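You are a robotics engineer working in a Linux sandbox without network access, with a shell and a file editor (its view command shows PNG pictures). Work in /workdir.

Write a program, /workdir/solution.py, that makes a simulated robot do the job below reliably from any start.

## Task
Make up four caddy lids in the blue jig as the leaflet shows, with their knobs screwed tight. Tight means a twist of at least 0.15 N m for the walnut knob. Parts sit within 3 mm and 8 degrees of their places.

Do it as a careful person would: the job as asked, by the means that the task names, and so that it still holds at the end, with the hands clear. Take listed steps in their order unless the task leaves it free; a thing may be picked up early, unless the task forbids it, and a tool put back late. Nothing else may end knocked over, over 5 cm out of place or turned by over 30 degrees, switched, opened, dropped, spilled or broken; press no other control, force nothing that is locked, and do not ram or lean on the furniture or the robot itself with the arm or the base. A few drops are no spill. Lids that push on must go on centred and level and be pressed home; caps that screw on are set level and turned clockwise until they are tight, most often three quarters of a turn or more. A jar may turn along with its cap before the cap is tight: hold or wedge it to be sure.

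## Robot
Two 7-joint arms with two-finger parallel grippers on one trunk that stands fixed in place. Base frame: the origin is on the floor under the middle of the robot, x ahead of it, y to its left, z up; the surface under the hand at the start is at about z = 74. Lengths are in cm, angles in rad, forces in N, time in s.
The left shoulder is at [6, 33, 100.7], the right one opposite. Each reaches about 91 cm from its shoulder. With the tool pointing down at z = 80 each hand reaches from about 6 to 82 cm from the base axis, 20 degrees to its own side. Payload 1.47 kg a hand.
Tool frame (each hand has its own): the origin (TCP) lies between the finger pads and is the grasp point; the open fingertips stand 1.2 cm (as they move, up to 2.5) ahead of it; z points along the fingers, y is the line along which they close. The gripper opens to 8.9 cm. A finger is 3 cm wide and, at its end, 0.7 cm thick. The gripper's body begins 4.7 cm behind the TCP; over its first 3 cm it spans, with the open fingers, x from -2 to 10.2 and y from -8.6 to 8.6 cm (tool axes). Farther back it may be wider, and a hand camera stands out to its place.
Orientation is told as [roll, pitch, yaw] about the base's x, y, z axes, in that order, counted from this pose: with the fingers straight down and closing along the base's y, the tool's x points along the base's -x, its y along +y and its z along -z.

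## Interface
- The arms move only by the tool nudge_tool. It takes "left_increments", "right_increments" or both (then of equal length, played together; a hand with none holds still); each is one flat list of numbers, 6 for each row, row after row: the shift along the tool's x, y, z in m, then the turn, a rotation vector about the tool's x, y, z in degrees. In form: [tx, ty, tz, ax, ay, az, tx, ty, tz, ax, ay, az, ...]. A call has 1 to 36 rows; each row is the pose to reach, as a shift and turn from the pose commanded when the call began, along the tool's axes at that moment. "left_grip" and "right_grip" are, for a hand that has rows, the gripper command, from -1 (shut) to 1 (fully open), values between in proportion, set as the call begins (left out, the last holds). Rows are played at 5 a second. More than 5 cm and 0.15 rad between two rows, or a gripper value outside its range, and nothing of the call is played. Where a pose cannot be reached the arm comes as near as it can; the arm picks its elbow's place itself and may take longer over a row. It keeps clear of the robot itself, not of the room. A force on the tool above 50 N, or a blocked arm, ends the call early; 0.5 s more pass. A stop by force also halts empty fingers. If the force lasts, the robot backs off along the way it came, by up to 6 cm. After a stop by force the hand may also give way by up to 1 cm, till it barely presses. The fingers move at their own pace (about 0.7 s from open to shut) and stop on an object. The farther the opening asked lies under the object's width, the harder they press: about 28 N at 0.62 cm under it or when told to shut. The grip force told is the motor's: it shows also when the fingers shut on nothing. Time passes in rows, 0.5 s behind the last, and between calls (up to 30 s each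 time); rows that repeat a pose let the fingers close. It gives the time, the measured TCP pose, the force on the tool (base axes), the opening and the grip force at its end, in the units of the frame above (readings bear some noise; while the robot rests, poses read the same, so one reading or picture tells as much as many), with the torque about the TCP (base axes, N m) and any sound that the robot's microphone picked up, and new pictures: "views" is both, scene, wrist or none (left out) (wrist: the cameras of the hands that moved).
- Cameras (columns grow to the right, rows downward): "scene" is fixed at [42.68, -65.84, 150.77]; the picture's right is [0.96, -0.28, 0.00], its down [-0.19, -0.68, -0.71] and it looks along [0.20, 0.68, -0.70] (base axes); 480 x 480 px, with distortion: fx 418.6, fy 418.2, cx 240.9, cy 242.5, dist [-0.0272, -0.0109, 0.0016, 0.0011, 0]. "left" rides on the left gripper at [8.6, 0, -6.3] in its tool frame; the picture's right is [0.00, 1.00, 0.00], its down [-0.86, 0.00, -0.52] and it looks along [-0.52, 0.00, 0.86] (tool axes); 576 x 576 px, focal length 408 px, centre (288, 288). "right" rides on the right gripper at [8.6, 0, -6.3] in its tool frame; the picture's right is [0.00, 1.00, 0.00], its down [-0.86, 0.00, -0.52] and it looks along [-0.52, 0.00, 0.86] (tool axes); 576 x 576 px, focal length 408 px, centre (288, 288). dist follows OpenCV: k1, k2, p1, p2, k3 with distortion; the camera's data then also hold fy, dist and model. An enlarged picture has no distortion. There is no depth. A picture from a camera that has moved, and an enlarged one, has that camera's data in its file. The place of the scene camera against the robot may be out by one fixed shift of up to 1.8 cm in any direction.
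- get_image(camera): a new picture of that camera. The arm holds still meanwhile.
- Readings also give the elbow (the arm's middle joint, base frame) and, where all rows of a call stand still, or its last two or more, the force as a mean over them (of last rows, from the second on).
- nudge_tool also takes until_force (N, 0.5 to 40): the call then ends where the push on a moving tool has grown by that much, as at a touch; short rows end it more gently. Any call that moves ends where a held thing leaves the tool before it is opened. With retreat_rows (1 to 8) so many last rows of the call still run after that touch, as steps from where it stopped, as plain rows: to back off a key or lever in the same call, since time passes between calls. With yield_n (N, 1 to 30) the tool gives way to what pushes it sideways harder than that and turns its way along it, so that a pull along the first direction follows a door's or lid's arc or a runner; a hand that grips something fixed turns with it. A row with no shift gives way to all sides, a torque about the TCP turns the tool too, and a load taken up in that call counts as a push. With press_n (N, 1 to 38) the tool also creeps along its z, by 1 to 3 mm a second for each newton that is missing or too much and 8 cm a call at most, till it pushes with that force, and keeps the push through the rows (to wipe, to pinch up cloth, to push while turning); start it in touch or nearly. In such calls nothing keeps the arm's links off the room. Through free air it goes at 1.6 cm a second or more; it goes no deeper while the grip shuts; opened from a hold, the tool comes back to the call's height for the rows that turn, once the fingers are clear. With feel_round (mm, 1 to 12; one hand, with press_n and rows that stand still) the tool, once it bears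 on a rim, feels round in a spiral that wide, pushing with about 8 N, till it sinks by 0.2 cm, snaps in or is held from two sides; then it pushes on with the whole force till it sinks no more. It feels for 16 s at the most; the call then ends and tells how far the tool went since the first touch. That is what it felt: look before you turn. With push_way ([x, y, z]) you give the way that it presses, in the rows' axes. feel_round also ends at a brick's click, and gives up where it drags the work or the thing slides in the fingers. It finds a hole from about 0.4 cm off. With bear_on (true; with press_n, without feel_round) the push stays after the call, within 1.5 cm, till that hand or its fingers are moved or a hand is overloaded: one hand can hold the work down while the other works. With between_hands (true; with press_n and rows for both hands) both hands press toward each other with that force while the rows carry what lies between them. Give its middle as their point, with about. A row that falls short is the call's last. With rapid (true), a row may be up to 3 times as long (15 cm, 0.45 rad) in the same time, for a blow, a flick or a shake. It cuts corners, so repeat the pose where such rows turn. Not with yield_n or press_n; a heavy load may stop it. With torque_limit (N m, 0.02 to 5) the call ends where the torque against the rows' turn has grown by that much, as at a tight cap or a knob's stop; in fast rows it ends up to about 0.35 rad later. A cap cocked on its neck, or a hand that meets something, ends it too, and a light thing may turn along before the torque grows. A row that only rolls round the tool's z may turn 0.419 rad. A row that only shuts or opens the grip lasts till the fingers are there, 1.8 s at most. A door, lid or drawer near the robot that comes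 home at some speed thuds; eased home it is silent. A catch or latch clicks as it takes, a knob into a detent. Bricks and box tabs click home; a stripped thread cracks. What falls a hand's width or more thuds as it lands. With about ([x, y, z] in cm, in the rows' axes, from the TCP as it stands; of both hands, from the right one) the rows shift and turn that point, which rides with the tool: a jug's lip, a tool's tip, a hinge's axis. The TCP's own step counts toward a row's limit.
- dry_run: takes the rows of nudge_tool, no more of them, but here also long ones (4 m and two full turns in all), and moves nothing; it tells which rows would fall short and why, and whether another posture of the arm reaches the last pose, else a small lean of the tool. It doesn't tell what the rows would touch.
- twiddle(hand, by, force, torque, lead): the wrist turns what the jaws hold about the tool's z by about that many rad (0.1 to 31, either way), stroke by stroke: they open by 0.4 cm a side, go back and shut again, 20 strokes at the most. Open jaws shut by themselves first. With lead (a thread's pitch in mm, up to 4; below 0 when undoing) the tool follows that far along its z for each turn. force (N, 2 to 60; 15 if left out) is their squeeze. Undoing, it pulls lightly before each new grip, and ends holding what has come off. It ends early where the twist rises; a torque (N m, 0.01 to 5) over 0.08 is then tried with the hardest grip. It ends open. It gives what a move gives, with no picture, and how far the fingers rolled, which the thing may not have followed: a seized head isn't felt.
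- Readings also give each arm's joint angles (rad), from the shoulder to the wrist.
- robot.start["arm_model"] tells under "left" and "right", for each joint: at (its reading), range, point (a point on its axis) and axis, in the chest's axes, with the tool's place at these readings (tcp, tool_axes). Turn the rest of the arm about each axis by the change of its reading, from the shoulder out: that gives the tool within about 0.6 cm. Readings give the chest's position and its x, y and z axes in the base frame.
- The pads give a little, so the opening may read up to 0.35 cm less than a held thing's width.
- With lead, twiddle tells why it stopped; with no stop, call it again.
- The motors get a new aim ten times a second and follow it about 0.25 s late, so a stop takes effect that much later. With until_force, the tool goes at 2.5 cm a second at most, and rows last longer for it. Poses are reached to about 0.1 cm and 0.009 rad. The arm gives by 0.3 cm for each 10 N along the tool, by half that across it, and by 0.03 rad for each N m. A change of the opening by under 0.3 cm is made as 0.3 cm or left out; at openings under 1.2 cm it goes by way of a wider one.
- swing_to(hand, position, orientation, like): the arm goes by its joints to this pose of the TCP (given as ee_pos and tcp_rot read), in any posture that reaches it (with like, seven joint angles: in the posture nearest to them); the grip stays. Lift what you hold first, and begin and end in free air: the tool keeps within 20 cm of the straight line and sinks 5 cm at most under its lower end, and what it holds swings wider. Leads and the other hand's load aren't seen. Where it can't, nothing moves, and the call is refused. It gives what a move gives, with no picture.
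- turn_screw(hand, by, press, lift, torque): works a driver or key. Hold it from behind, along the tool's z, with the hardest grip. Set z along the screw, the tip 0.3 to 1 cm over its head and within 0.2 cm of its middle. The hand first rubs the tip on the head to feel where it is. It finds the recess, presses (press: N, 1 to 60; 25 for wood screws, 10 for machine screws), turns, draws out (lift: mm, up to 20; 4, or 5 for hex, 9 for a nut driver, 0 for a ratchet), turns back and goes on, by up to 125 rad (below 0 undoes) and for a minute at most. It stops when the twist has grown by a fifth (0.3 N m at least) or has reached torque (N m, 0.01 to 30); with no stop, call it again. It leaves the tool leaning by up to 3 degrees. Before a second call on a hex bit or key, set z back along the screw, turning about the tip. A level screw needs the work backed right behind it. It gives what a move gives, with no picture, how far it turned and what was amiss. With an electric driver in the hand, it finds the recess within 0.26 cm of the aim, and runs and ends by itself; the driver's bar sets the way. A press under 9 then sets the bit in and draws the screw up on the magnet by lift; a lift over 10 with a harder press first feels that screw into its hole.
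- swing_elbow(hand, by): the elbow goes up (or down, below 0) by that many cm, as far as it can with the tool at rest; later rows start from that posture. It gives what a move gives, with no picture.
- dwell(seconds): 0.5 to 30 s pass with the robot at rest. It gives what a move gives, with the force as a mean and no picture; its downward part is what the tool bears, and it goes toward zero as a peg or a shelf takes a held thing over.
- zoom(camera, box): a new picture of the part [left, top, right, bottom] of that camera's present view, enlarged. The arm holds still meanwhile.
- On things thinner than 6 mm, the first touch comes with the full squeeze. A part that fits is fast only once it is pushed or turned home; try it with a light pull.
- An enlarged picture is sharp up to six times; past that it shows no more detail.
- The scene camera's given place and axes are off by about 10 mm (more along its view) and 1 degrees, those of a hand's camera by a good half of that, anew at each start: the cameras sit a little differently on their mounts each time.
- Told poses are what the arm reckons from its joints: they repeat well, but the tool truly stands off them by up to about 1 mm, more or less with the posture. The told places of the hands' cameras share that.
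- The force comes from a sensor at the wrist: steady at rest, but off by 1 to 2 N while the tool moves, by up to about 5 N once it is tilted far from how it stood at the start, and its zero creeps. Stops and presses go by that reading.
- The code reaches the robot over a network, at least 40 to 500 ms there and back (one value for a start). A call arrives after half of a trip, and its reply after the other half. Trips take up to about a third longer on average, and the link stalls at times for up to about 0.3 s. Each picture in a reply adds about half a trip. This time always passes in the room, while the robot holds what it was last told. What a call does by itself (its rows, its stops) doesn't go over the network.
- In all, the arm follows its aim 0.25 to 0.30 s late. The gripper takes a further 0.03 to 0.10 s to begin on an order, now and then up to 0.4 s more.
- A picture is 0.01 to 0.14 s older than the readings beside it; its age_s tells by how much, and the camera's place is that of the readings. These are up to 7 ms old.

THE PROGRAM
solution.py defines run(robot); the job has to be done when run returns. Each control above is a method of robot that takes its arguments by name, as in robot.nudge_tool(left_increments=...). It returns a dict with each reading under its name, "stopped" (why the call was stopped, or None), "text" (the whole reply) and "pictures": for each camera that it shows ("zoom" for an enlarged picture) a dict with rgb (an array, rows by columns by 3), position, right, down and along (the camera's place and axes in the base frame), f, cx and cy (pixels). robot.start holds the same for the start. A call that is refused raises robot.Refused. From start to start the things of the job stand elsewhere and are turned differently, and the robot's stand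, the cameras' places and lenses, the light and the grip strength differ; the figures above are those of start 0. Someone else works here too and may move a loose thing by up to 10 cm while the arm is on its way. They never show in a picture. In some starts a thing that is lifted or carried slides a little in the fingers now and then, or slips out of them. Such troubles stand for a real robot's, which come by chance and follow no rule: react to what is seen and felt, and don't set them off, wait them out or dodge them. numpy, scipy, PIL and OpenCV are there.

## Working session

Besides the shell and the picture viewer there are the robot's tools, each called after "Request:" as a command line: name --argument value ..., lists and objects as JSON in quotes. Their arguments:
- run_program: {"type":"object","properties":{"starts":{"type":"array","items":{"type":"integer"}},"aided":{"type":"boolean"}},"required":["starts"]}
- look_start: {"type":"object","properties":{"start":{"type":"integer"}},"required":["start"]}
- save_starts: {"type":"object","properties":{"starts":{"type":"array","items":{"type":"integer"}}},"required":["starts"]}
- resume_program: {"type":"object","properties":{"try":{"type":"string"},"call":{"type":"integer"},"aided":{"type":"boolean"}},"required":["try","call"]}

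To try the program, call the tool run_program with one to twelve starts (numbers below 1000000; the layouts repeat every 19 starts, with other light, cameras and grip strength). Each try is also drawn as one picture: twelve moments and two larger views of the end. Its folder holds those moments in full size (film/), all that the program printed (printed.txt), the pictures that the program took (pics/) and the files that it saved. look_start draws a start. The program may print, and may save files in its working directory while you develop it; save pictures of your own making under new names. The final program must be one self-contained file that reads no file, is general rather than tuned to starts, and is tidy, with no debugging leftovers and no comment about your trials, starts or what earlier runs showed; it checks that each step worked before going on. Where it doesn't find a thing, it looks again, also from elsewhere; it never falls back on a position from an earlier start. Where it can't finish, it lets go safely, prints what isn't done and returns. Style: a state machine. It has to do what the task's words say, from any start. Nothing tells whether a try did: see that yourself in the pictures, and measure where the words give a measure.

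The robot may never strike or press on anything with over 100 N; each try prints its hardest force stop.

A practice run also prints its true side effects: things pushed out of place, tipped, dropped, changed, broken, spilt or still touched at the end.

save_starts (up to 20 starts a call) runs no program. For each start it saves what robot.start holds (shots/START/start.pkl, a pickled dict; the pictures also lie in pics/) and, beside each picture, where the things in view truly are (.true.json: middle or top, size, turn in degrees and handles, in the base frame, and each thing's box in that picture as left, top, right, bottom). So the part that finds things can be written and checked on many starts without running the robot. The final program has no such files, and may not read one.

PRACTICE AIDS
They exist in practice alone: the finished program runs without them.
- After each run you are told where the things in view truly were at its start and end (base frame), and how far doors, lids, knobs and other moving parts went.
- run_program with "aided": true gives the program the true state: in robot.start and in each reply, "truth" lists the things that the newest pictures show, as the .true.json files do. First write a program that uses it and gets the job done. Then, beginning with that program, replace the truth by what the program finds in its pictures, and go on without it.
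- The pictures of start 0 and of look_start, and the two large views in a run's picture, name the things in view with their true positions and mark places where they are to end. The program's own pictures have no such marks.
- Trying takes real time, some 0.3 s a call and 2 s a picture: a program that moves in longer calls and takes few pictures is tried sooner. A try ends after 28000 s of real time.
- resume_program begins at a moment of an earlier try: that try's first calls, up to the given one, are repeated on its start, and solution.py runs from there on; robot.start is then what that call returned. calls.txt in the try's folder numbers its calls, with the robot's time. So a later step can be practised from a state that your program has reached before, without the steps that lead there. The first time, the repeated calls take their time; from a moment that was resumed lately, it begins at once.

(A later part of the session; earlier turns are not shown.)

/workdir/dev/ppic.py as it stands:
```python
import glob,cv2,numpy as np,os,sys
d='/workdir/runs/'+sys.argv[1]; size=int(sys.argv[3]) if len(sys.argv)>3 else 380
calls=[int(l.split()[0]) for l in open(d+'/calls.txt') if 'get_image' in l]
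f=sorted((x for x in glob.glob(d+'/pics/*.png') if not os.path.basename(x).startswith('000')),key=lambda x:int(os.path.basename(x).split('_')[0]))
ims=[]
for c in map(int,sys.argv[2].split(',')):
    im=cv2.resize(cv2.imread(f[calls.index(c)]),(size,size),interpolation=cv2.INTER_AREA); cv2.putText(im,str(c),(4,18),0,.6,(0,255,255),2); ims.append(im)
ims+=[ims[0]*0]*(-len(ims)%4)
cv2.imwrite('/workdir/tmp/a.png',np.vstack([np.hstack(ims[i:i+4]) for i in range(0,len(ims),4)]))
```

```bash
cd /workdir && python dev/ppic.py 028_start3018 200,208,211,220 && cp tmp/a.png tmp/p1.png && python dev/ppic.py 028_start3019 212,219,222,231 && cp tmp/a.png tmp/p2.png && python dev/ppic.py 028_start3021 217,224,227,236 && python -c "
import cv2,numpy as np
cv2.imwrite('tmp/b.png',np.vstack([cv2.imread('tmp/'+f) for f in('p1.png','p2.png','a.png')]))"
```

```text
(no output)
```

View /workdir/tmp/b.png

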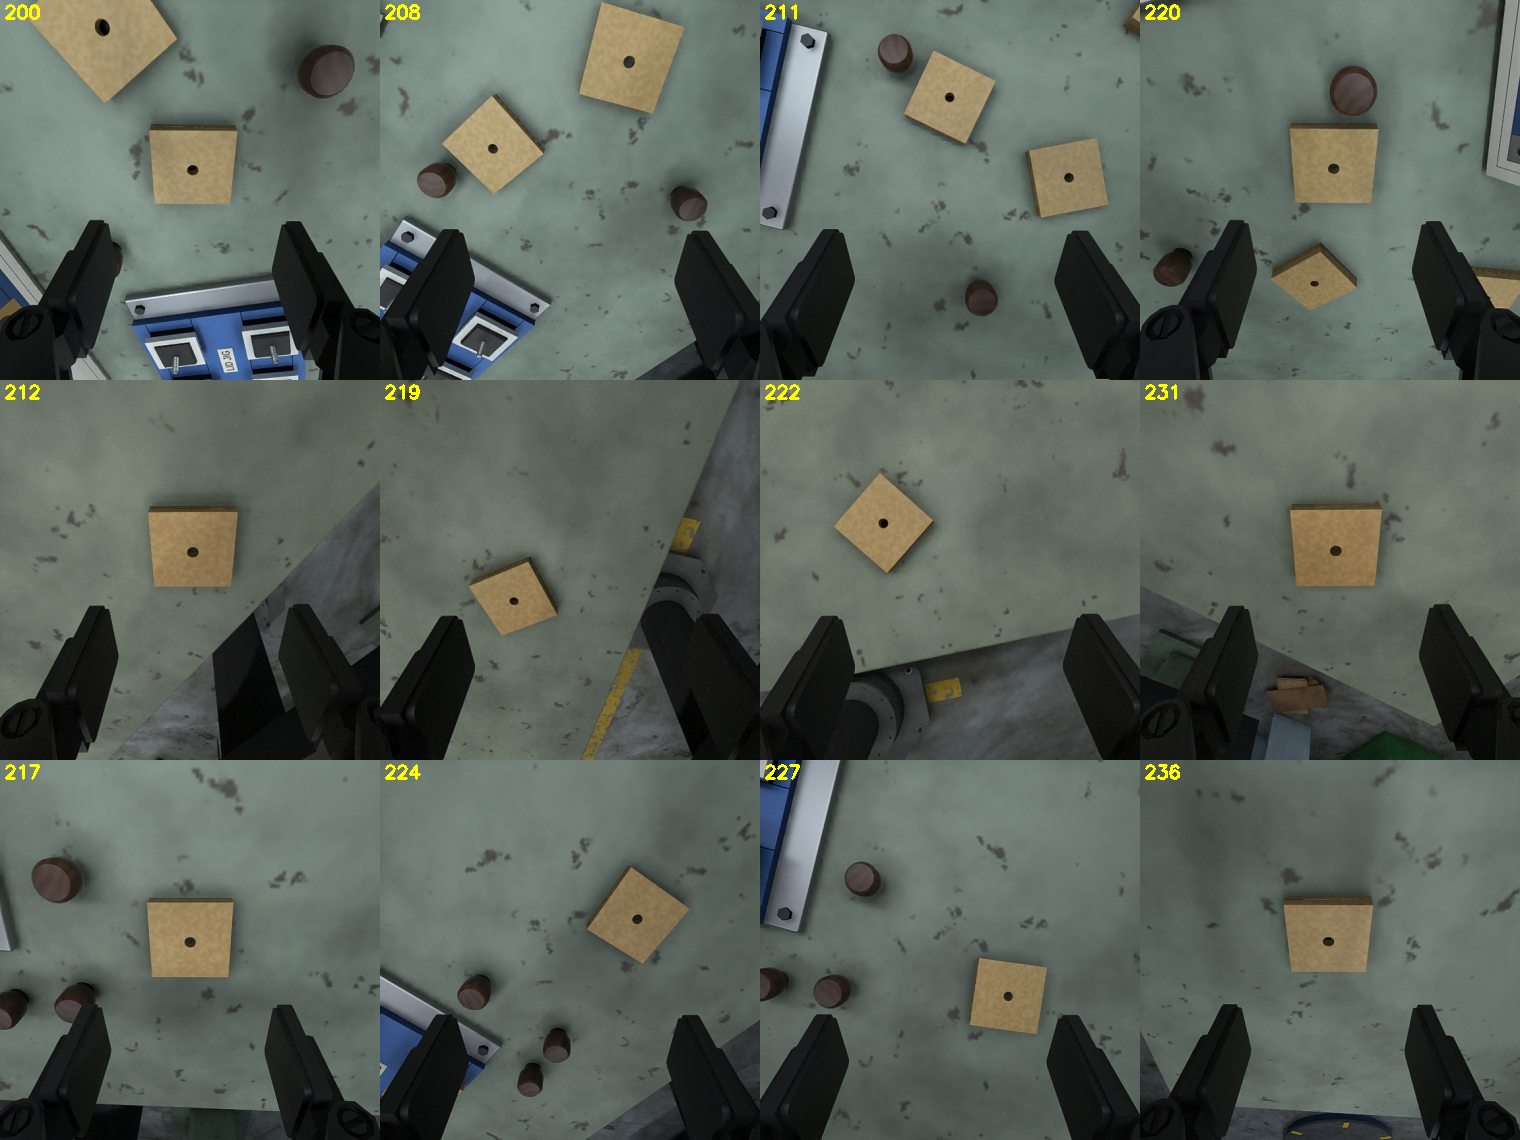

